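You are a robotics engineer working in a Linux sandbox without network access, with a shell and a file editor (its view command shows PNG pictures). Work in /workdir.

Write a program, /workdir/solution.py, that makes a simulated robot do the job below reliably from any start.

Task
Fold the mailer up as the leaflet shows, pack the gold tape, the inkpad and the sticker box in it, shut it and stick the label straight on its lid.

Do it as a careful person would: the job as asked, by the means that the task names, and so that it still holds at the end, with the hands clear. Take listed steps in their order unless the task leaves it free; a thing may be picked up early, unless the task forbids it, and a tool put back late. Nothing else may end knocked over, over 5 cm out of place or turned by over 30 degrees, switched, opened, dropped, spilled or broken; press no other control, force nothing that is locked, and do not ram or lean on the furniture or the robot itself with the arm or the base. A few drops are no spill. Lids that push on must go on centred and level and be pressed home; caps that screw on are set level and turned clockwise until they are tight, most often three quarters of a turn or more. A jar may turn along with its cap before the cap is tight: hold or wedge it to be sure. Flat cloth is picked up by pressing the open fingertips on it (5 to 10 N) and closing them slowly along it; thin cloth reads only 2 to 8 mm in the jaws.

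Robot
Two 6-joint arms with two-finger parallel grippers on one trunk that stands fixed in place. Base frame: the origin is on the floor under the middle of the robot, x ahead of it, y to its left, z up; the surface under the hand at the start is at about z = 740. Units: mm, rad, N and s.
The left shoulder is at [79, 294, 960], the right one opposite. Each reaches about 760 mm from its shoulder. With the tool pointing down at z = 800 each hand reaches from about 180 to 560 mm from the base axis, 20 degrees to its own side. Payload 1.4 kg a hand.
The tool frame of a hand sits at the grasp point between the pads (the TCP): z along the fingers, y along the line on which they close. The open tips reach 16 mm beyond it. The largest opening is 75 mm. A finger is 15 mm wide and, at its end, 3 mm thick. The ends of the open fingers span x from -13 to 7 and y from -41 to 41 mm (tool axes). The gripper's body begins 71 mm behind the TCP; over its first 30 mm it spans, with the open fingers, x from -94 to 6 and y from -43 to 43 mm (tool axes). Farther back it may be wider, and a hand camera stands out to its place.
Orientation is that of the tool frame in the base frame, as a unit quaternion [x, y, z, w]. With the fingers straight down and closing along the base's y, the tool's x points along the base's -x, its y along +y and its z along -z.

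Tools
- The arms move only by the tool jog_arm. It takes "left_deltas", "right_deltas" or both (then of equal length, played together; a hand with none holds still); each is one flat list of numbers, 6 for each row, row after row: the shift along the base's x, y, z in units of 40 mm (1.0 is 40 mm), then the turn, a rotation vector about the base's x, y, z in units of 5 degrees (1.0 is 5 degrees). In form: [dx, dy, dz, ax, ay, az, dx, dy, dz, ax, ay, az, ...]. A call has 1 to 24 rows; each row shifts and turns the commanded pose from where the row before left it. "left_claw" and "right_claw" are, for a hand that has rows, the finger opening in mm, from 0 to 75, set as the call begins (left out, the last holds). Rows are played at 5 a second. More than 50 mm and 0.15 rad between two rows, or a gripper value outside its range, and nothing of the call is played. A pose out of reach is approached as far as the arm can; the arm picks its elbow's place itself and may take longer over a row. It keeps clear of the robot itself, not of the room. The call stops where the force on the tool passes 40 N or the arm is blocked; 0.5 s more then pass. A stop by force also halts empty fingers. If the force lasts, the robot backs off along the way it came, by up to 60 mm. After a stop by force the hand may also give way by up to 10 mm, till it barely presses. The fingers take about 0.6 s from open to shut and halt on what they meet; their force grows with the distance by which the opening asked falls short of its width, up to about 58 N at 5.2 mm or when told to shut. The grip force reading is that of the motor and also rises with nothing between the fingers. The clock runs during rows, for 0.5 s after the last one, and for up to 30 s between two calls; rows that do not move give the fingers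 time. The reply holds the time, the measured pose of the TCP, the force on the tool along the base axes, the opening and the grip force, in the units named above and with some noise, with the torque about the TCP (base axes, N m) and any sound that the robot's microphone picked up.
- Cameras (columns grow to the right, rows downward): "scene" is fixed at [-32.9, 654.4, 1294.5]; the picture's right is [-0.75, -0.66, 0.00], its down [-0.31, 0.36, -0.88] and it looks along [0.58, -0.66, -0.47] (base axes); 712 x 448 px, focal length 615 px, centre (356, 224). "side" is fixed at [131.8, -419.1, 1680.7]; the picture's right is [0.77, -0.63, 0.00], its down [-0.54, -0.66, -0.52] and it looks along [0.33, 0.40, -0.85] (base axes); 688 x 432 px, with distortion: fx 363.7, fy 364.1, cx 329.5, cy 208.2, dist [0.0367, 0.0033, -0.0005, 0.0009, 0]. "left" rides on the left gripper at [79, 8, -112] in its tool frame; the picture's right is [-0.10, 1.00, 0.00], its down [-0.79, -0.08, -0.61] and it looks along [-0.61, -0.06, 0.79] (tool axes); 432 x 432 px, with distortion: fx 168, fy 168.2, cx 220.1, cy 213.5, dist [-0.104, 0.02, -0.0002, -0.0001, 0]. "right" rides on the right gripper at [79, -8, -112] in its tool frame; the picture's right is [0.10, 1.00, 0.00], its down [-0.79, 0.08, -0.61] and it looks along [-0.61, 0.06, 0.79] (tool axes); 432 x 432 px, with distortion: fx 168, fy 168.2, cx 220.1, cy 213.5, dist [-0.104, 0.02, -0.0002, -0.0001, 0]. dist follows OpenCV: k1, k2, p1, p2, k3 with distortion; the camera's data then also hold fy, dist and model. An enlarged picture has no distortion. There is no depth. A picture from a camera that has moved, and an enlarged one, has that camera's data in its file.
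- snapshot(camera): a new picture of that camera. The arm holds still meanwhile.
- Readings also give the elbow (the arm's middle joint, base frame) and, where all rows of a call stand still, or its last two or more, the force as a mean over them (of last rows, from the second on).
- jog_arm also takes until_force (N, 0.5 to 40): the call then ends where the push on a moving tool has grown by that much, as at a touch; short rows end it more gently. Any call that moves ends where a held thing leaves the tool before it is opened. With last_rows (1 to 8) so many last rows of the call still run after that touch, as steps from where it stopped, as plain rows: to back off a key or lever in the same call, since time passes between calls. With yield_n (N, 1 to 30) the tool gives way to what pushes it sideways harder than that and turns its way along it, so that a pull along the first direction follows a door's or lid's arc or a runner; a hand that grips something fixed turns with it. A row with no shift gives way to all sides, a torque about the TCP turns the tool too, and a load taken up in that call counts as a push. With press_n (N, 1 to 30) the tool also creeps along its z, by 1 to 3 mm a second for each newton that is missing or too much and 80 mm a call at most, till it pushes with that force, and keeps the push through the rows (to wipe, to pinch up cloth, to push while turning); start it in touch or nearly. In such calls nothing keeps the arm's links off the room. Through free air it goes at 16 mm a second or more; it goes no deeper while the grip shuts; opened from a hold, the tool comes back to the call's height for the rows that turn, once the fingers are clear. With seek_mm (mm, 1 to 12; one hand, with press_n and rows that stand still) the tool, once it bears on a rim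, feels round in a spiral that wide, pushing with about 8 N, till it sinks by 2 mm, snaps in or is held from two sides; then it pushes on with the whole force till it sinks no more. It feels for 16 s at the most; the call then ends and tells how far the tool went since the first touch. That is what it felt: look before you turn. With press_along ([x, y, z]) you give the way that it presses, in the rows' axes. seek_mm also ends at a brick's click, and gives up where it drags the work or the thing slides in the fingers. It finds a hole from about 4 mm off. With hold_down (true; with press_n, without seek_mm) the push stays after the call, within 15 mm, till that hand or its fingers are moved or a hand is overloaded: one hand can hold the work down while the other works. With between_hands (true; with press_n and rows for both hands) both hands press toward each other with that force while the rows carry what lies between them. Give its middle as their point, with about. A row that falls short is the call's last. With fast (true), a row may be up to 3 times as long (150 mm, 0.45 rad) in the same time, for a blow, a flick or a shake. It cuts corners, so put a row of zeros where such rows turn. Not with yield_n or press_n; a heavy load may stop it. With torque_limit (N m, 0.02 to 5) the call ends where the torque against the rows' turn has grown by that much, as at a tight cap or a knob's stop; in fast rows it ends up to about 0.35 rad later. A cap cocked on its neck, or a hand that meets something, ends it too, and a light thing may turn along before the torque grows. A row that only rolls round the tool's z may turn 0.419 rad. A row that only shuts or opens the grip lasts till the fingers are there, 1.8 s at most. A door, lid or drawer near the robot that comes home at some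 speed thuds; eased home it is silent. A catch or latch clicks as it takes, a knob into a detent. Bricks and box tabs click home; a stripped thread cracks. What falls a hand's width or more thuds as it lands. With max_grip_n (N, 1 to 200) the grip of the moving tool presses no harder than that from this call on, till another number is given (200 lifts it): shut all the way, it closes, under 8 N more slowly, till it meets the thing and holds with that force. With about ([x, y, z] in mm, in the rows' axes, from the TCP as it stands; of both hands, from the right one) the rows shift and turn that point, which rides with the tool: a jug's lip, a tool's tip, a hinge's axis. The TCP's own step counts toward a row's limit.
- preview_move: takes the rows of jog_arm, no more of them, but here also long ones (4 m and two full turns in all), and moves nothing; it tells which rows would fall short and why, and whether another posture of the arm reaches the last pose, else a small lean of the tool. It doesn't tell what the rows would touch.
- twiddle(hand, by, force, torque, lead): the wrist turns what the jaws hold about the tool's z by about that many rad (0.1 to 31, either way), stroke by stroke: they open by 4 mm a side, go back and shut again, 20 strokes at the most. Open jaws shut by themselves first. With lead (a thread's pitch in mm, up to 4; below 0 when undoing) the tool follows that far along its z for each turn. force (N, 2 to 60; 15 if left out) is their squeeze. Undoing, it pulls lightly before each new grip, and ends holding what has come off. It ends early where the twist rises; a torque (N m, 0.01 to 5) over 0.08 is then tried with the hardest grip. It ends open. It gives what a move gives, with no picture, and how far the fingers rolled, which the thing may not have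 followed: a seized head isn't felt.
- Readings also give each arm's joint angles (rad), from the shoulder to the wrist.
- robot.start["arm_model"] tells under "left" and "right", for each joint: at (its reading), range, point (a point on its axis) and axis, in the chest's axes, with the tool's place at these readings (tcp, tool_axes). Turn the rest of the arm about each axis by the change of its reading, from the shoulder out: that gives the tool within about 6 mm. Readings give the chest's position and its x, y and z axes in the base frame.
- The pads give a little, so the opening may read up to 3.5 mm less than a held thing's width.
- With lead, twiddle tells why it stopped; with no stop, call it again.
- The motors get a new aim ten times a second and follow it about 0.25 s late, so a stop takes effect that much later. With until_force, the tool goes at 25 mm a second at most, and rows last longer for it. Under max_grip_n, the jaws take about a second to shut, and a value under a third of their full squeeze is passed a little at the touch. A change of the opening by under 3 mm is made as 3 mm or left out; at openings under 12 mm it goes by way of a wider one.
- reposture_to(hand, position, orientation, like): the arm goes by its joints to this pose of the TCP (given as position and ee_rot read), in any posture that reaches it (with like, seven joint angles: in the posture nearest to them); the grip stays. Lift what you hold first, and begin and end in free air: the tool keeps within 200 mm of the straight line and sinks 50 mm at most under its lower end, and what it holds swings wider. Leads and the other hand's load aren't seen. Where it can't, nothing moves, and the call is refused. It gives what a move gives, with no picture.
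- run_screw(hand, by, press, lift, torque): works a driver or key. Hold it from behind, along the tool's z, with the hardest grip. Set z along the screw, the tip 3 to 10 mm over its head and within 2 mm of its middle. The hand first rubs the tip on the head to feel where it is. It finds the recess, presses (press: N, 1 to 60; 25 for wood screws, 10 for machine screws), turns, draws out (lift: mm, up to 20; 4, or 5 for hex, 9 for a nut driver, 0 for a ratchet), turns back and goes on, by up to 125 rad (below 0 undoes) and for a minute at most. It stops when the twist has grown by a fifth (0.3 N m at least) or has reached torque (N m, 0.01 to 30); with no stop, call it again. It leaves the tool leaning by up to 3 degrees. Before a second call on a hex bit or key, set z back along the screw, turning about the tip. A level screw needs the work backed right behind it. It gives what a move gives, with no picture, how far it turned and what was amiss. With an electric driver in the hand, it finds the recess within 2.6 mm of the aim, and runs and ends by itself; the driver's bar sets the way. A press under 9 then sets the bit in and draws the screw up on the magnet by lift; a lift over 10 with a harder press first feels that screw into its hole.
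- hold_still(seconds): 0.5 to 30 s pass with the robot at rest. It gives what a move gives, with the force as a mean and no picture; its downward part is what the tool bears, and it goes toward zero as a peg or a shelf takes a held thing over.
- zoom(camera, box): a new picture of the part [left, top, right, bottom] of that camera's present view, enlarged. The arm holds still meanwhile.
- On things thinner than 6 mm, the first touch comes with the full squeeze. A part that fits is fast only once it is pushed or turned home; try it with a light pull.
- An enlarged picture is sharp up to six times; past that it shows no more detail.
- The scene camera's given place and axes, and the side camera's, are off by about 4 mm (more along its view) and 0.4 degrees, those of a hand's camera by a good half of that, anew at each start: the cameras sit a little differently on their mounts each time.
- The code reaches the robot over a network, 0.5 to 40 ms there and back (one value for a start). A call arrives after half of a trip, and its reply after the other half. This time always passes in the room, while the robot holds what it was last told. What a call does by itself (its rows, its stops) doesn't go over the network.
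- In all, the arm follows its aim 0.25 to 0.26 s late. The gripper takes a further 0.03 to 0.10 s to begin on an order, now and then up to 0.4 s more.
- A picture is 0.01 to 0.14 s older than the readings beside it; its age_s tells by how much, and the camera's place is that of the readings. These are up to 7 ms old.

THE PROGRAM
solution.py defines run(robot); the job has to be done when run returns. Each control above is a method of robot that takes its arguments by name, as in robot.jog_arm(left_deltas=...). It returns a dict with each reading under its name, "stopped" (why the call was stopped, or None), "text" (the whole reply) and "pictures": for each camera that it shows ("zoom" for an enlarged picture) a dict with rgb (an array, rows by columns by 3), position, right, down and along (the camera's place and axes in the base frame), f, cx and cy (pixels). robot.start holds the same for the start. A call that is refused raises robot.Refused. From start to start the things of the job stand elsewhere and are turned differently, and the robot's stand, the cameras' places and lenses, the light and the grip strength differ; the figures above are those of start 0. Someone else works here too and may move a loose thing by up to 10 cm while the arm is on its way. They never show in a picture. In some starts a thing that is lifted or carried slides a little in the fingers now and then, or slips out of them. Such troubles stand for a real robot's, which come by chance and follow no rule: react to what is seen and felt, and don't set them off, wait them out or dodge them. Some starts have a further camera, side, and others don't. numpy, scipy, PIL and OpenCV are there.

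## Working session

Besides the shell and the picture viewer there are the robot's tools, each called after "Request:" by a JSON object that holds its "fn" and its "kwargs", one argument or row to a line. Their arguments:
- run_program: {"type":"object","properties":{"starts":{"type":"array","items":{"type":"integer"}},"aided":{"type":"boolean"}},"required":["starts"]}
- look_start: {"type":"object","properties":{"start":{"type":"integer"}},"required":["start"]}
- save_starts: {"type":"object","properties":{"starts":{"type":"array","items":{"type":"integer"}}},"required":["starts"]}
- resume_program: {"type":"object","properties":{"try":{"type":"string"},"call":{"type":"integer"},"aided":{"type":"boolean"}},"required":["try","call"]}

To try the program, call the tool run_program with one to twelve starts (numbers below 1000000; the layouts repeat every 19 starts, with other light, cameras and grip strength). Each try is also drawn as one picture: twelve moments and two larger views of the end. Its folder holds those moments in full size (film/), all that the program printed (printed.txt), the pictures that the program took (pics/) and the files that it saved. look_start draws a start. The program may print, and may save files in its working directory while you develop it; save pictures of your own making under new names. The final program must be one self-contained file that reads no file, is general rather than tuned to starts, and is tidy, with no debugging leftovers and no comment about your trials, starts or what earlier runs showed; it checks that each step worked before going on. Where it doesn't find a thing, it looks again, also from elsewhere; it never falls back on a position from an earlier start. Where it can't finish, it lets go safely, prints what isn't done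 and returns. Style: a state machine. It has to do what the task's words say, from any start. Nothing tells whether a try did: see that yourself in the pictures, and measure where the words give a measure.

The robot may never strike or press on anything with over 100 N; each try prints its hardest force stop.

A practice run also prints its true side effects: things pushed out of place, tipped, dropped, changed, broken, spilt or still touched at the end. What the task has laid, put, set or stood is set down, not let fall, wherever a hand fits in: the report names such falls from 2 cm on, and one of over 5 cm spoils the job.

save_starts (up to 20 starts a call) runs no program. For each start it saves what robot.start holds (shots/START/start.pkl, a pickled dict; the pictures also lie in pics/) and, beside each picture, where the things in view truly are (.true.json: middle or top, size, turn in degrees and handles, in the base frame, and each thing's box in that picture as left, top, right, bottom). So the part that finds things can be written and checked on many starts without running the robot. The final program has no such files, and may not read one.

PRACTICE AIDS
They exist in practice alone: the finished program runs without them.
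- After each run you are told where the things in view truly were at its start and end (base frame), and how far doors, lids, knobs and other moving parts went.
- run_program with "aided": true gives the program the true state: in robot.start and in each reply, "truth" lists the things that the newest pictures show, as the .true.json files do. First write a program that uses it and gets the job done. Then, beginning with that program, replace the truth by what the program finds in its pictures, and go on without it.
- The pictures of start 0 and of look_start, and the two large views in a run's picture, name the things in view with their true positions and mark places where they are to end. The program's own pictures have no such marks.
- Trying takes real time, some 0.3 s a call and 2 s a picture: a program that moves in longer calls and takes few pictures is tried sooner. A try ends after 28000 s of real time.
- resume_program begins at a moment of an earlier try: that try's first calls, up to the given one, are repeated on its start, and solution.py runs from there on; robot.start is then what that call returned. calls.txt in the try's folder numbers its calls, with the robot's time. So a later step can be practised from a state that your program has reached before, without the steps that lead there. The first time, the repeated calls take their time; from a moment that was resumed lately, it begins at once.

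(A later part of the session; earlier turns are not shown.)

Request:
{"fn": "resume_program", "kwargs": {
  "try": "077_start3",
  "call": 332,
  "aided": true
}}

```text
start 3: the program ran to its end; ended at 596 s after 39 calls; force stops 0; side effects: swap box lid is still touched; picture: runs/078_start3/film.png
truly, at the start (base frame, mm): mailer middle [411.0, 23.0, 753.0], turned -89.0 degrees; gold tape middle [512.0, 368.0, 760.0], turned -58.0 degrees; mailer inside top [415.0, 23.0, 755.0], turned -89.0 degrees; inkpad middle [635.0, 299.0, 760.0], turned -61.0 degrees; sticker box middle [556.0, 181.0, 760.0], turned 89.0 degrees; label middle [520.0, -266.0, 827.0], turned -89.0 degrees; mailer right front ear middle [337.0, -88.0, 753.0], turned to -0.0 degrees (shut 90.0, open 0.0); mailer front wall middle [334.0, 21.0, 753.0], turned to 0.0 degrees (shut 90.0, open 0.0); mailer right outer wall middle [413.0, -94.0, 753.0], turned to 0.0 degrees (shut 90.0, open 0.0); mailer right wall top middle [413.0, -123.0, 753.0], turned to -0.0 degrees (shut 90.0, open 0.0); mailer right inner wall middle [414.0, -151.0, 753.0], turned to -0.0 degrees (shut 90.0, open 0.0); mailer left front ear middle [334.0, 131.0, 753.0], turned to -0.0 degrees (shut 90.0, open 0.0); mailer right back ear middle [488.0, -86.0, 753.0], turned to 0.0 degrees (shut 90.0, open 0.0); mailer back wall middle [488.0, 24.0, 753.0], turned to -0.0 degrees (shut 90.0, open 0.0); blue project board middle [484.0, 24.0, 746.0], turned -89.0 degrees; mailer left outer wall middle [409.0, 139.0, 753.0], turned to 0.0 degrees (shut 90.0, open 0.0)
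truly, at the end (base frame, mm): mailer middle [410.0, 17.0, 753.0], turned -96.0 degrees; gold tape middle [512.0, 368.0, 760.0], turned -58.0 degrees; mailer inside top [414.0, 17.0, 755.0], turned -96.0 degrees; inkpad middle [635.0, 299.0, 760.0], turned -61.0 degrees; sticker box middle [556.0, 181.0, 760.0], turned 89.0 degrees; label middle [520.0, -266.0, 827.0], turned -89.0 degrees; mailer right lid wing middle [398.0, -61.0, 800.0], turned to 90.6 degrees (shut 90.0, open 0.0); mailer right wall top middle [401.0, -70.0, 804.0], turned to 91.5 degrees (shut 90.0, open 0.0); mailer lid middle [411.0, 17.0, 817.0], turned to 73.9 degrees (shut 90.0, open 0.0); mailer tuck flap middle [348.0, 23.0, 814.0], turned to 58.2 degrees (shut 90.0, open 0.0); mailer right outer wall middle [400.0, -73.0, 779.0], turned to 89.5 degrees (shut 90.0, open 0.0); mailer front wall middle [359.0, 22.0, 779.0], turned to 90.8 degrees (shut 90.0, open 0.0); mailer left lid wing middle [414.0, 97.0, 800.0], turned to 88.2 degrees (shut 90.0, open 0.0); mailer back wall middle [460.0, 12.0, 779.0], turned to 91.5 degrees (shut 90.0, open 0.0); mailer left wall top middle [418.0, 104.0, 805.0], turned to 85.2 degrees (shut 90.0, open 0.0); mailer left outer wall middle [419.0, 108.0, 779.0], turned to 89.5 degrees (shut 90.0, open 0.0)
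truly, parts that move: mailer right front ear turns from 90 (shut) to 0 (open) degrees: -0 at the start, -0 to -0 on the way, -0 at the end; mailer front wall turns from 90 (shut) to 0 (open) degrees: 0 at the start, 0 to 91.5 on the way, 90.8 at the end; mailer right outer wall turns from 90 (shut) to 0 (open) degrees: 0 at the start, 0 to 89.5 on the way, 89.5 at the end; mailer right wall top turns from 90 (shut) to 0 (open) degrees: -0 at the start, -0 to 91.5 on the way, 91.5 at the end; mailer right inner wall turns from 90 (shut) to 0 (open) degrees: -0 at the start, -0 to 89.3 on the way, 87.7 at the end; mailer left front ear turns from 90 (shut) to 0 (open) degrees: -0 at the start, -0 to -0 on the way, -0 at the end; mailer right back ear turns from 90 (shut) to 0 (open) degrees: 0 at the start, 0 to 0 on the way, 0 at the end; mailer back wall turns from 90 (shut) to 0 (open) degrees: -0 at the start, -0 to 91.5 on the way, 91.5 at the end
     l [48,25,164] miss [-2,0,-1] F [1,0,7] w 55.6
#338 handed flap=82 [407,21,755,-1,2]
     l [39,27,146] miss [-9,2,-6] F [-1,1,6] w 55.6
#340 95 flap=103 [407,21,753,-1,0]
     l [40,27,139] miss [-9,2,-6] F [-1,-2,5] w 55.6
#342 115 flap=116 [407,21,753,-1,0]
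     l [35,28,122] miss [-6,3,-8] F [4,-1,4] w 42.4
#345 135 lid=-1 [398,22,758,-1,5]
     l [49,28,120] miss [-4,3,-4] F [-3,1,4] w 42.2
#349 pinched flap=122 [399,22,763,-1,11]
     l [-16,23,72] miss [-5,-2,-10] F [1,-1,4] w 42.2
#353 cranked back=92 lid=57 flap=116 [410,18,753,-3,0]
#355 saw 0.89  flap=116(170) LBE=89(95) LW=88(84) LT=85(75) LI=94(89) at [410,18,-3] err [-1.6,-0.2,0.3]
     r [-12,-44,98] miss [3,1,5] F [2,1,5] w 0.0
#358 taken over  [410,19,754,-3,0]
#362 out flap=65 [412,18,753,-5,0]
     r [-20,-46,61] miss [6,-1,4] F [2,-2,13] w 0.0
#364 down lid=86 flap=50 [412,18,753,-5,0]
#366 pressed flap=47 [412,18,753,-5,0]
#371 saw 0.89 lid=74 flap=58 LT=85(76) LI=94(89) RT=92(100) at [410,17,-6] err [-0.6,1.4,0.1]
CHECKPOINT shut 371 t 596.2
```

```bash
cd /workdir; ls; wc -l src/*.py exp/*.py; ls runs | tail -5
```

```text
exp
pics
runs
shots
solution.py
src
start0
tools
   146 src/a_base.py
   328 src/b_arm.py
   106 src/c_card.py
   336 src/d_sight.py
    67 src/dev.py
   265 src/e_room.py
   225 src/f_skill.py
   322 src/g_job.py
   230 src/h_finish.py
    15 exp/an1.py
    13 exp/an10.py
    27 exp/an2.py
    27 exp/an3.py
    21 exp/an4.py
    49 exp/an5.py
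     8 exp/an6.py
    26 exp/an7.py
    11 exp/an8.py
     9 exp/an9.py
    28 exp/cal.py
    87 exp/common.py
     5 exp/e1.py
     2 exp/e2.py
    11 exp/e3.py
    17 exp/fing.py
    29 exp/kin.py
     1 exp/prim.py
    26 exp/rect.py
    60 exp/vis0.py
  2497 total
074_start3
075_start3
076_start3
077_start3
078_start3
```

```bash
cd /workdir; cat src/a_base.py src/b_arm.py src/c_card.py
```

```text
import re
from collections import namedtuple
from contextlib import contextmanager, suppress
from functools import lru_cache
from itertools import groupby

import cv2
import numpy as np
from scipy.spatial import ConvexHull
from scipy.spatial.transform import Rotation

X, Y, Z = np.eye(3)
DEG = np.pi / 180


class Trouble(Exception):
    """A step did not work out."""


# ---------------------------------------------------------------- geometry

def vec(*values):
    return np.array(values, float)


def unit(v):
    v = np.asarray(v, float)
    return v / (np.linalg.norm(v, axis=-1, keepdims=True) + 1e-12)


def cross(a, b):
    a, b = np.asarray(a), np.asarray(b)
    return a[..., [1, 2, 0]] * b[..., [2, 0, 1]] - a[..., [2, 0, 1]] * b[..., [1, 2, 0]]


def turn(v):
    """Rotation matrix of a rotation vector."""
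    angle = np.sqrt(v[0] ** 2 + v[1] ** 2 + v[2] ** 2)
    if angle < 1e-12:
        return np.eye(3)
    x, y, z = v[0] / angle, v[1] / angle, v[2] / angle
    k = np.array([[0, -z, y], [z, 0, -x], [-y, x, 0]])
    return np.eye(3) + np.sin(angle) * k + (1 - np.cos(angle)) * (k @ k)


def turn_of(m):
    """Rotation vector of a rotation matrix."""
    v = vec(m[2, 1] - m[1, 2], m[0, 2] - m[2, 0], m[1, 0] - m[0, 1]) / 2
    sine, cosine = np.linalg.norm(v), (m[0, 0] + m[1, 1] + m[2, 2] - 1) / 2
    if cosine < -0.9:
        return Rotation.from_matrix(m[:3, :3]).as_rotvec()
    return v * (np.arctan2(sine, cosine) / sine if sine > 1e-9 else 1.0)


def frame(place=(0, 0, 0), axes=None):
    t = np.eye(4)
    t[:3, 3] = place
    if axes is not None:
        t[:3, :3] = axes
    return t


def inverse(t):
    return frame(-t[:3, :3].T @ t[:3, 3], t[:3, :3].T)


def carry(t, points):
    return np.asarray(points, float) @ t[:3, :3].T + t[:3, 3]


def about(point, v):
    """The motion that turns by the rotation vector v round a point."""
    m = turn(v)
    return frame(point - m @ point, m)


def nudge(six):
    """A small motion given as a shift in mm and a turn in mrad."""
    return frame(six[:3], turn(six[3:] / 1000))


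def shifted(t, by):
    return frame(t[:3, 3] + by, t[:3, :3])


def blend(a, b, share):
    spin = turn_of(b[:3, :3] @ a[:3, :3].T)
    return frame(a[:3, 3] + share * (b[:3, 3] - a[:3, 3]), turn(share * spin) @ a[:3, :3])


def gap(a, b):
    """Distance and angle between two frames."""
    return np.linalg.norm(b[:3, 3] - a[:3, 3]), np.linalg.norm(turn_of(b[:3, :3] @ a[:3, :3].T))


def wrapped(angle, period=2 * np.pi):
    return (angle + period / 2) % period - period / 2


def heading(t):
    return np.arctan2(t[1, 0], t[0, 0])


def twist_columns(t, at):
    """How a point and the axes with it move per mm and mrad of a nudge of frame t."""
    axes = t[:3, :3]
    out = np.zeros((6, 6))
    out[:3, :3] = axes
    out[:3, 3:] = cross(axes.T, at - t[:3, 3]).T / 1000
    out[3:, 3:] = axes / 1000
    return out


class Belief:
    """One Gaussian estimate of all that the pictures calibrate, kept in named blocks."""

    def __init__(self):
        self.mean, self.cov, self.blocks = np.zeros(0), np.zeros((0, 0)), {}

    def __getitem__(self, name):
        return self.mean[self.blocks[name]]

    def reset(self, name, mean, spread):
        mean = np.atleast_1d(np.array(mean, float))
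        if name not in self.blocks:
            self.blocks[name] = slice(len(self.mean), len(self.mean) + len(mean))
            self.mean = np.pad(self.mean, (0, len(mean)))
            self.cov = np.pad(self.cov, (0, len(mean)))
        block = self.blocks[name]
        self.mean[block] = mean
        self.cov[block, :] = self.cov[:, block] = 0
        self.loosen(name, spread)

    def loosen(self, name, spread):
        block = self.blocks[name]
        self.cov[block, block] += np.diag(np.ones(block.stop - block.start) * np.square(spread))

    def learn(self, slopes, misses, noise):
        """Takes in measurements that differ from the estimate by misses."""
        shared = self.cov @ slopes.T
        gain = shared @ np.linalg.inv(slopes @ shared + np.eye(len(misses)) * np.square(noise))
        self.mean = self.mean + gain @ misses
        self.cov = self.cov - (gain @ shared.T + shared @ gain.T) / 2

    def spread(self, name):
        return np.sqrt(np.diag(self.cov)[self.blocks[name]])


# ---------------------------------------------------------------- the robot

TIP = 16.0                      # hand frames in this program sit at the fingertips
JOINTS = [0, 1, 3, 4, 5, 6]
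MID_POSTURE = vec(0.6, 0.7, 1.3, 0.8, 1.57, 0.4)
STIFFNESS = vec(80, 80, 80, 10, 10, 10)         # N m per rad
DOWN = np.diag([-1.0, 1.0, -1.0])


def hull(*levels):
    """Planes and corners of a convex solid made of rectangles (z, x0, x1, y0, y1)."""
    corners = vec(*[(x, y, z) for z, x0, x1, y0, y1 in levels for x in (x0, x1) for y in (y0, y1)])
    return np.unique(ConvexHull(corners).equations.round(6), axis=0), corners


FINGER = [hull((0, -6.5, 6, 0, 2.2), (-28, -33, 6.5, 0, 7.5)),
          hull((-28, -33, 6.5, 0, 7.5), (-54, -60, 6.5, 0, 18)),
          hull((-54, -60, 6.5, 0, 18), (-71, -94, 6.5, 0, 24), (-87, -94, 6.5, 0, 24))]
BODY = [hull((-85, -94, 6, -43, 43), (-112, -94, 6, -43, 43)),
        hull((-112, -96, -12, -33, 33), (-215, -78, -12, -33, 33)),
        hull((-106, 64, 104, -24, 24), (-150, 64, 104, -24, 24)),
        hull((-128, -12, 70, -14, 14), (-148, -12, 70, -14, 14))]


class Arm:
    """Kinematics of one arm, its errors as calibrated so far, and what it was last told."""

    def __init__(self, name, start, belief):
        model = start["arm_model"][name]
        chest = frame(start["chest position"], Rotation.from_matrix(np.transpose(start["chest axes"])).as_matrix())
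        self.name, self.side, self.belief = name, (1 if name == "left" else -1), belief
        self.zero = vec(*model["at"])[JOINTS]
        self.limits = vec(*model["range"])[JOINTS]
        self.limits[2, 0] = 0.55                                # a straighter elbow is unsteady
        self.points = carry(chest, vec(*model["point"])[JOINTS])
        self.axes = unit(vec(*model["axis"])[JOINTS]) @ chest[:3, :3].T
        self.tool = chest @ frame(model["tcp"], Rotation.from_matrix(np.transpose(model["tool_axes"])).as_matrix())
        self.mount = frame(-TIP * Z) @ inverse(self.tool) @ camera_frame(start["pictures"][name])
        self.q, self.aim, self.sent = self.zero.copy(), self.zero.copy(), self.zero.copy()
        self.way = np.zeros(6)                                  # how each joint last turned
        self.drag = np.tile(vec(8, 20, 16, 11, 13, 12) / 1000, (2, 1))  # lag by friction, down and up
        self.lean = np.zeros(6)                                 # which way each command leads
        self.push, self.force = np.zeros(3), np.zeros(3)
        self.claw = self.width = start[name + "_grip_width"]
        self.cargo = []                                         # what the hand carries, as solids in its frame
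        self.adrift = False                                     # the robot's own aim is not known exactly
        belief.reset(name + " zero", [0, 5, 2, 0, 0, 0], [6, 10, 10, 47, 28, 28])
        belief.reset(name + " gain", np.zeros(6), [1.5, 1.5, 3, 5, 2.5, 1.5])
        belief.reset(name + " sag", [0, 0.64, 0.25, 7.5, 13, 0], [0.01, 0.3, 0.5, 2.7, 2, 0.01])
        belief.reset(name + " play", [3, 1.45, 0.5, 1.05, 1.2, 1.1], [0.4, 0.4, 0.1, 0.2, 0.1, 0.1])
        belief.reset(name + " foot", [0, 0, -2, 0, -17, 0], [25, 25, 25, 3, 8, 4])
        belief.reset(name + " lens", np.zeros(6), [2, 2, 2.6, 4, 4, 4])
        home = self.solve(frame([340, self.points[0, 1], 840], DOWN), self.zero)
        tcp = carry(self.linkage(home + self.error(home, 0))[0], -TIP * Z)
        belief.learn(self.sway(home, np.zeros(6), tcp)[:3], self.chain(home)[0][:3, 3] - tcp, 1.8)

    def chain(self, q):
        """The TCP frame, joint axes and joint points as the robot itself reckons them."""
        t, axes, points = np.eye(4), np.empty((6, 3)), np.empty((6, 3))
        for i in range(6):
            axes[i], points[i] = t[:3, :3] @ self.axes[i], t[:3, :3] @ self.points[i] + t[:3, 3]
            t = t @ about(self.points[i], self.axes[i] * (q[i] - self.zero[i]))
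        return t @ self.tool, axes, points

    def load(self, q):
        """Rough torque of the arm's own weight on each joint."""
        t, axes, points = self.chain(q)
        centres = vec(points[0], points[1:3].mean(0), points[2:4].mean(0), points[3], points[5],
                      carry(t, [-35, 0, -90]))
        weights = vec(0, 15, 10, 4.5, 4, 7)[:, None]
        moments = np.cumsum((centres * weights)[::-1], 0)[::-1] - points * np.cumsum(weights[::-1], 0)[::-1]
        return (cross(moments, -Z) * axes).sum(1) / 1000

    def error(self, q, way):
        b, n = self.belief, self.name
        return (b[n + " zero"] + b[n + " gain"] * (q - MID_POSTURE) + b[n + " sag"] * self.load(q)
                - b[n + " play"] * way) / 1000

    def linkage(self, angles):
        """Fingertip frame, axes and points for the angles that the links truly have."""
        foot = frame(self.points[0]) @ nudge(self.belief[self.name + " foot"]) @ frame(-self.points[0])
        t, axes, points = self.chain(angles)
        return foot @ t @ frame(TIP * Z), axes @ foot[:3, :3].T, carry(foot, points)

    def sway(self, q, way, point):
        """How a point riding on the hand shifts and turns with each number of the belief."""
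        blocks, out = self.belief.blocks, np.zeros((6, len(self.belief.mean)))
        _, axes, points = self.linkage(q + self.error(q, way))
        joints = np.vstack([cross(axes, point - points).T, axes.T]) / 1000
        for block, factor in (("zero", 1), ("gain", q - MID_POSTURE), ("sag", self.load(q)), ("play", -way)):
            out[:, blocks[self.name + " " + block]] = joints * factor
        out[:, blocks[self.name + " foot"]] = twist_columns(frame(self.points[0]), point)
        return out

    def hand(self):
        """Where the fingertips truly are."""
        return self.linkage(self.q + self.error(self.q, self.way))[0]

    def goal(self):
        """Where the fingertips were last told to be."""
        return self.linkage(self.aim + self.error(self.aim, 0))[0]

    def solve(self, target, seed=None):
        """Joint readings that bring the fingertips to a frame, or None."""
        if seed is None:
            wrist = carry(target, [-44, 0, -185]) - self.points[0]
            swing = -self.side * np.arctan2(wrist[1], wrist[0])
            seed = vec(swing, 0.6, 1.4, 0.8, 1.57, wrapped(self.side * turn_of(target[:3, :3] @ DOWN)[2] + swing))
        angles = seed + self.error(seed, 0)
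        for _ in range(14):
            t, axes, points = self.linkage(angles)
            miss = np.r_[target[:3, 3] - t[:3, 3], 200 * turn_of(target[:3, :3] @ t[:3, :3].T)]
            if abs(miss).max() < 0.03:
                q = angles - self.error(angles - self.error(angles, 0), 0)
                return q if self.room(q) > 0.04 else None
            j = np.vstack([cross(axes, t[:3, 3] - points).T, 200 * axes.T])
            step = np.linalg.solve(j.T @ j + 4 * np.eye(6), j.T @ miss)
            angles = angles + step * min(1, 0.5 / abs(step).max())
            angles = np.clip(angles, self.limits[:, 0] - 0.1, self.limits[:, 1] + 0.1)
        return None

    def room(self, q):
        """How far the nearest joint is from its end."""
        return min((q - self.limits[:, 0]).min(), (self.limits[:, 1] - q).min())

    @staticmethod
    def solids(t, width):
        """The hand's convex parts at frame t, each as (frame, planes, corners)."""
        parts = [(t, *solid) for solid in BODY]
        for side in (1, -1):
            finger = t @ frame(side * width / 2 * Y, np.diag([1.0, side, 1.0]))
            parts += [(finger, *solid) for solid in FINGER]
        return parts

    def read(self, reply):
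        q = vec(*reply[self.name + "_joint angles"])[JOINTS]
        moved = abs(q - self.q) > 0.003
        pushed = abs(self.sent - q) > 0.4 * self.drag.mean(0)
        self.way = np.where(moved, np.sign(np.where(pushed, self.sent - q, q - self.q)), self.way)
        self.q, self.width = q, reply[self.name + "_grip_width"]
        self.force = vec(*reply.get(self.name + "_mean force", reply[self.name + "_wrist_force"]))

    def lead(self, way):
        """The extra command that overcomes each joint's friction."""
        return np.where(way > 0, self.drag[1], self.drag[0]) * way

    def levers(self, q):
        t, axes, points = self.chain(q)
        return cross(axes, carry(t, TIP * Z) - points)

    def strain(self, q, push):
        """The extra command that makes the fingertips push with a force."""
        return self.levers(q) @ push / 1000 / STIFFNESS if push.any() else np.zeros(6)

    def force_for(self, shift):
        """The force that the soft joints build up over a shift of the fingertips."""
        levers = self.levers(self.aim)
        return np.linalg.solve(levers.T @ (levers / STIFFNESS[:, None]) / 1000, shift)


def camera_frame(picture):
    axes = np.transpose([picture["right"], picture["down"], picture["along"]])
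    return frame(picture["position"], Rotation.from_matrix(axes).as_matrix())


class Rig:
    """Moves the fingertips of one or both arms along paths given in the true base frame."""

    def __init__(self, robot, belief):
        self.robot, self.belief = robot, belief
        self.left, self.right = (Arm(name, robot.start, belief) for name in ("left", "right"))
        self.arms, self.clicks = (self.left, self.right), 0

    def other(self, arm):
        return self.right if arm is self.left else self.left

    def send(self, orders, claws=None, **options):
        """Plays rows of joint commands, given per arm."""
        claws = claws or {}
        count = max(len(rows) for rows in orders.values())
        tracks = {arm: [arm.sent, *np.clip([*rows, *[rows[-1]] * (count - len(rows))], *(arm.limits + [0.03, -0.03]).T)]
                  for arm, rows in orders.items()}
        steps = {arm: [] for arm in tracks}
        for k in range(count):
            gaps = [gap(arm.chain(t[k])[0], arm.chain(t[k + 1])[0]) for arm, t in tracks.items()]
            pieces = int(max(max(d / 47, a / 0.142) for d, a in gaps)) + 1
            for arm, t in tracks.items():
                steps[arm] += [t[k] + (t[k + 1] - t[k]) * (i + 1) / pieces for i in range(pieces)]
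        call = dict(options)
        for arm, rows in steps.items():
            deltas, before = [], arm.chain(arm.sent)[0]
            for q in rows[:24]:
                after = arm.chain(q)[0]
                deltas += list((after[:3, 3] - before[:3, 3]) / 40)
                deltas += list(turn_of(after[:3, :3] @ before[:3, :3].T) / (5 * DEG))
                before, arm.sent = after, q
            call[arm.name + "_deltas"] = [float(d) for d in deltas]
            if claws.get(arm, arm.claw) != arm.claw:
                call[arm.name + "_claw"] = arm.claw = float(claws[arm])
        reply, played = self.hear(self.robot.jog_arm(**call)), 24
        if reply["stopped"] or "out of reach" in reply["text"]:
            steps = {arm: steps.get(arm, [arm.sent]) for arm in self.arms}
            for arm in self.arms:
                arm.sent, arm.adrift = arm.q.copy(), True
            if "left the tool" not in reply["text"]:             # card that gives way in the jaws reads like that, too
                for arm in self.arms:
                    arm.aim, arm.push, arm.lean = arm.q.copy(), np.zeros(3), np.zeros(6)
                raise Trouble("a move was stopped: %s" % (reply["stopped"] or "out of reach"))
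            row = re.search(r"row (\d+)", reply["stopped"])
            played = int(row.group(1)) if row else 24
            self.send({arm: rows[min(played, len(rows)) - 1:] for arm, rows in steps.items()})
        elif len(rows) > played:
            self.send({arm: rows[played:] for arm, rows in steps.items()})

    def anchor(self, arm):
        """In free air, gives the robot an aim anew after it has lost it by a stop."""
        t = arm.chain(arm.sent)[0]
        with suppress(self.robot.Refused):
            self.hear(self.robot.reposture_to(hand=arm.name, position=t[:3, 3].tolist(), like=np.insert(arm.sent, 2, 0).tolist(),
                                              orientation=Rotation.from_matrix(t[:3, :3]).as_quat().tolist()))
            arm.adrift = False

    def hear(self, reply):
        for arm in self.arms:
            arm.read(reply)
        self.clicks += "click" in reply["text"]
        return reply

    def trace(self, paths, speed, ease=True):
        """Joint readings, row by row, along straight lines through each arm's frames."""
        rows = {arm: [arm.aim] for arm in paths}
        before = {arm: arm.goal() for arm in paths}
        for k in range(max(len(path) for path in paths.values())):
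            after = {arm: path[min(k, len(path) - 1)] for arm, path in paths.items()}
            gaps = [gap(before[arm], after[arm]) for arm in paths]
            count = int(max(max(d / (speed / 5), a / min(0.13, speed / 600)) for d, a in gaps) + 0.99) or 1
            for arm in paths:
                for i in range(count):
                    q = arm.solve(blend(before[arm], after[arm], (i + 1) / count), rows[arm][-1])
                    if q is None:
                        raise Trouble("the %s hand cannot reach %s" % (arm.name, after[arm][:3, 3].round()))
                    rows[arm].append(q)
            before = after
        step = max(max(d, 150 * a) for d, a in gaps) / count
        while ease and step > 3.5:
            step *= 0.4
            for qs in rows.values():
                qs.insert(-1, 0.4 * qs[-2] + 0.6 * qs[-1])
        return rows

    def play(self, rows, claws=None, rest=0, pushes=None, **options):
        """Runs joint rows with the lead that friction and play call for, easing into the given pushes."""
        orders = {}
        for arm, qs in rows.items():
            orders[arm], push = [], np.asarray((pushes or {}).get(arm, arm.push), float)
            push = np.linspace(arm.push, push, len(qs)) if push.ndim == 1 else push
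            for k in range(1, len(qs)):
                arm.lean = np.clip(arm.lean + (qs[k] - qs[k - 1]) / 0.0005, -1, 1)
                slack = arm.lean * self.belief[arm.name + " play"] / 1000
                strain = arm.strain(qs[k], push[k])
                orders[arm].append(qs[k] + arm.lead(arm.lean) + slack + strain)
            orders[arm] += orders[arm][-1:] * rest
            arm.aim, arm.push = qs[-1], push[-1]
        self.send(orders, claws, **options)

    def move(self, arm, *path, speed=120, claw=None, rest=0, push=None, **options):
        self.play(self.trace({arm: path}, speed), None if claw is None else {arm: claw}, rest,
                  None if push is None else {arm: push}, **options)

    def glide(self, arm, steps, speed=50, claw=None, rest=0, **options):
        """Goes through pairs of a frame and the push to exert there, without a halt."""
        rows, pushes, start = [arm.aim], [arm.push], arm.aim
        for target, push in steps:
            part = self.trace({arm: [target]}, speed, False)[arm][1:]
            pushes += list(np.linspace(pushes[-1], push, len(part) + 1)[1:])
            rows += part
            arm.aim = rows[-1]
        arm.aim = start
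        self.play({arm: rows}, None if claw is None else {arm: claw}, rest, {arm: np.array(pushes)}, **options)

    def move_both(self, paths, speed=120, claws=None, rest=0, pushes=None):
        self.play(self.trace(paths, speed), claws, rest, pushes)

    def press(self, arm, push, rows=3, rest=0):
        """Changes the push of fingertips that already touch something."""
        arm.lean = np.zeros(6)
        self.play({arm: [arm.aim] * (rows + 1)}, None, rest, {arm: push})

    def strive(self, arm, limit, within=1.5, tries=4):
        """Pushes harder, up to a limit, till the fingertips are where they were told to be."""
        for _ in range(tries):
            miss = arm.goal()[:3, 3] - arm.hand()[:3, 3]
            if np.linalg.norm(miss) < within:
                return True
            push = arm.push + arm.force_for(miss)
            self.play({arm: [arm.aim] * 3}, None, 1, {arm: push * min(1, limit / np.linalg.norm(push))})
        return False

    def grip(self, arm, width, rows=3, **options):
        self.send({arm: [arm.sent] * rows}, {arm: width}, **options)

    def learn_drag(self, arm):
        """After a move through free air, notes how far each joint has stayed behind."""
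        lag = arm.sent - arm.q
        for j in np.flatnonzero(abs(arm.lean) == 1):
            up = int(arm.lean[j] > 0)
            seen = np.clip(lag[j] if up else -lag[j], 0.6 * arm.drag[up, j], 1.8 * arm.drag[up, j])
            arm.drag[up, j] += 0.2 * (seen - arm.drag[up, j])

    def settle(self, *arms, within=0.8, tries=4):
        """In free air, creeps on till the fingertips are where they were told to be."""
        for _ in range(tries):
            orders = {}
            for arm in arms:
                distance, angle = gap(arm.hand(), arm.goal())
                if distance < within and angle < 0.02:
                    continue
                miss = arm.aim - arm.q + arm.way * self.belief[arm.name + " play"] / 1000
                way = np.sign(miss)
                onward = way * (arm.sent - arm.q) > 0.5 * arm.drag.mean(0)
                order = np.where(onward, arm.sent + miss, arm.q + miss + 0.85 * arm.lead(way))
                order = np.clip(order, arm.aim - 1.5 * arm.drag[0] - 0.004, arm.aim + 1.5 * arm.drag[1] + 0.004)
                orders[arm] = [np.where(abs(miss) > 0.0008, order, arm.sent)] * 2
            if not orders:
                return
            self.send(orders)


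# ---------------------------------------------------------------- the mailer
# Its frame lies on the board under the middle of its floor: x toward the lid, y to the left.
# The floor and the back wall are both reckoned as hinged to the board, along the crease that they share.

CARD = 3.0


def mirrored(half):
    return half + [(x, -y) for x, y in half[::-1] if y]


class Panel:
    """A stiff piece of the blank, hinged to its parent; its outline is that of the flat blank."""

    def __init__(self, name, parent, pivot, axis, outline):
        self.name, self.parent = name, parent
        self.pivot, self.axis = vec(*pivot, CARD / 2), vec(*axis)
        self.outline = vec(*outline)
        if cv2.contourArea(self.outline.astype("f4"), True) < 0:
            self.outline = self.outline[::-1]
        self.corner = self.outline.min(0) - 2
        self.mask = np.zeros((2 * (self.outline.max(0) + 2 - self.corner)).astype(int)[::-1], np.uint8)
        cv2.fillPoly(self.mask, [np.round(2 * (self.outline - self.corner)).astype(np.int32)], 1)

    def covers(self, points):
        cell = np.clip(np.round(2 * (points[:, :2] - self.corner)), 0, vec(*self.mask.shape[::-1]) - 1).astype(int)
        return self.mask[cell[:, 1], cell[:, 0]] > 0


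def blank():
    notch = [(-91.3, 0), (-92.1, 4.2), (-94.5, 7.8), (-98.1, 10.2), (-102.3, 11)]
    flap = [(202.3, 74.5), (227, 74.5), (234.6, 72.7), (240.8, 68.2), (245, 62), (247, 54.5)]
    ear = [(54.5, 87.4), (54.5, 130.5), (58.5, 134.7), (85, 134.7), (98.6, 109), (100.4, 87.4)]
    wing = [(105, 79.4), (108, 90.5), (117.8, 102.3), (133, 113.4), (147.5, 121.1), (181.2, 121.1), (195.4, 79.4)]
    panels = [Panel("floor", None, (51.5, 0), Y, mirrored([(-51.5, 90.9), (51.5, 90.9)])),
              Panel("front", "floor", (-51.5, 0), Y, mirrored(notch + [(-102.3, 87.4), (-51.5, 87.4)])),
              Panel("back", None, (51.5, 0), -Y, mirrored([(51.5, 87.4), (102.3, 87.4)])),
              Panel("lid", "back", (102.3, 0), -Y, mirrored([(102.3, 79.4), (202.3, 79.4)])),
              Panel("flap", "lid", (202.3, 0), -Y, mirrored(flap))]
    for side, s in (("left ", 1), ("right ", -1)):
        for name, parent, outline in (
                ("front ear", "front", [(-x, y) for x, y in ear]),
                ("back ear", "back", ear),
                ("wing", "lid", wing),
                ("outer", "floor", [(-51.5, 90.9), (-53, 97), (-53, 141.9), (53, 141.9), (53, 97), (51.5, 90.9)]),
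                ("top", side + "outer", [(-48.5, 141.9), (-48.5, 148.5), (48.5, 148.5), (48.5, 141.9)]),
                ("inner", side + "top", [(-48.5, 148.5), (-45.8, 197.5), (45.8, 197.5), (48.5, 148.5)])):
            panels.append(Panel(side + name, parent, (0, s * outline[0][1]), s * X, [(x, s * y) for x, y in outline]))
    return {panel.name: panel for panel in panels}


PANELS = blank()
HINGES = list(PANELS)


def rim_of(panel):
    """Points along a panel's outline, their outward normals, and which lie on a cut edge."""
    points, normals = [], []
    for a, b in zip(panel.outline, np.roll(panel.outline, -1, 0)):
        length = np.linalg.norm(b - a)
        if length > 7:
            along = (b - a) / length
            for s in np.linspace(2.5, length - 2.5, max(2, int(length / 3.5))):
                points.append([*(a + s * along), CARD / 2])
                normals.append([along[1], -along[0], 0])
    points, normals = vec(*points), vec(*normals)
    kin = [p for p in PANELS.values() if p.parent == panel.name or p.name == (panel.parent or "floor")]
    kin += [PANELS["back"]] * (panel.name == "floor")
    cut = ~np.any([p.covers(points + 0.8 * normals) for p in kin], 0)
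    return points, normals, cut


def loop_of(panel):
    """A panel's outline in short pieces."""
    corners = np.c_[panel.outline, np.full(len(panel.outline), CARD / 2)]
    return np.vstack([np.linspace(a, b, int(np.linalg.norm(b - a) / 25) + 1, False)
                      for a, b in zip(corners, np.roll(corners, -1, 0))])


RIMS = {name: rim_of(panel) for name, panel in PANELS.items()}
LOOPS = {name: loop_of(panel) for name, panel in PANELS.items()}
LOOP_ENDS = np.cumsum([len(loop) for loop in LOOPS.values()])[:-1]


def panel_frames(base, angles):
    """For each panel, the motion from the flat blank to where it is at these hinge angles."""
    frames = {None: base}
    for name in HINGES:
        panel = PANELS[name]
        frames[name] = frames[panel.parent] @ about(panel.pivot, panel.axis * angles.get(name, 0) * DEG)
    return frames


def card_depth(frames, eye, rays, skip=None):
    """How far each ray runs, in its own lengths, till it meets a panel."""
    depth = np.full(len(rays), np.inf)
    for k, (name, panel) in enumerate(PANELS.items()):
        start, ways = carry(inverse(frames[name]), eye), rays @ frames[name][:3, :3]
        reach = (CARD / 2 - start[2]) / np.where(abs(ways[:, 2]) < 1e-9, 1e-9, ways[:, 2])
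        hit = (reach > 0) & (reach < depth) & panel.covers(start + reach[:, None] * ways)
        if skip is not None:
            hit &= skip != k
        depth[hit] = reach[hit]
    return depth
```

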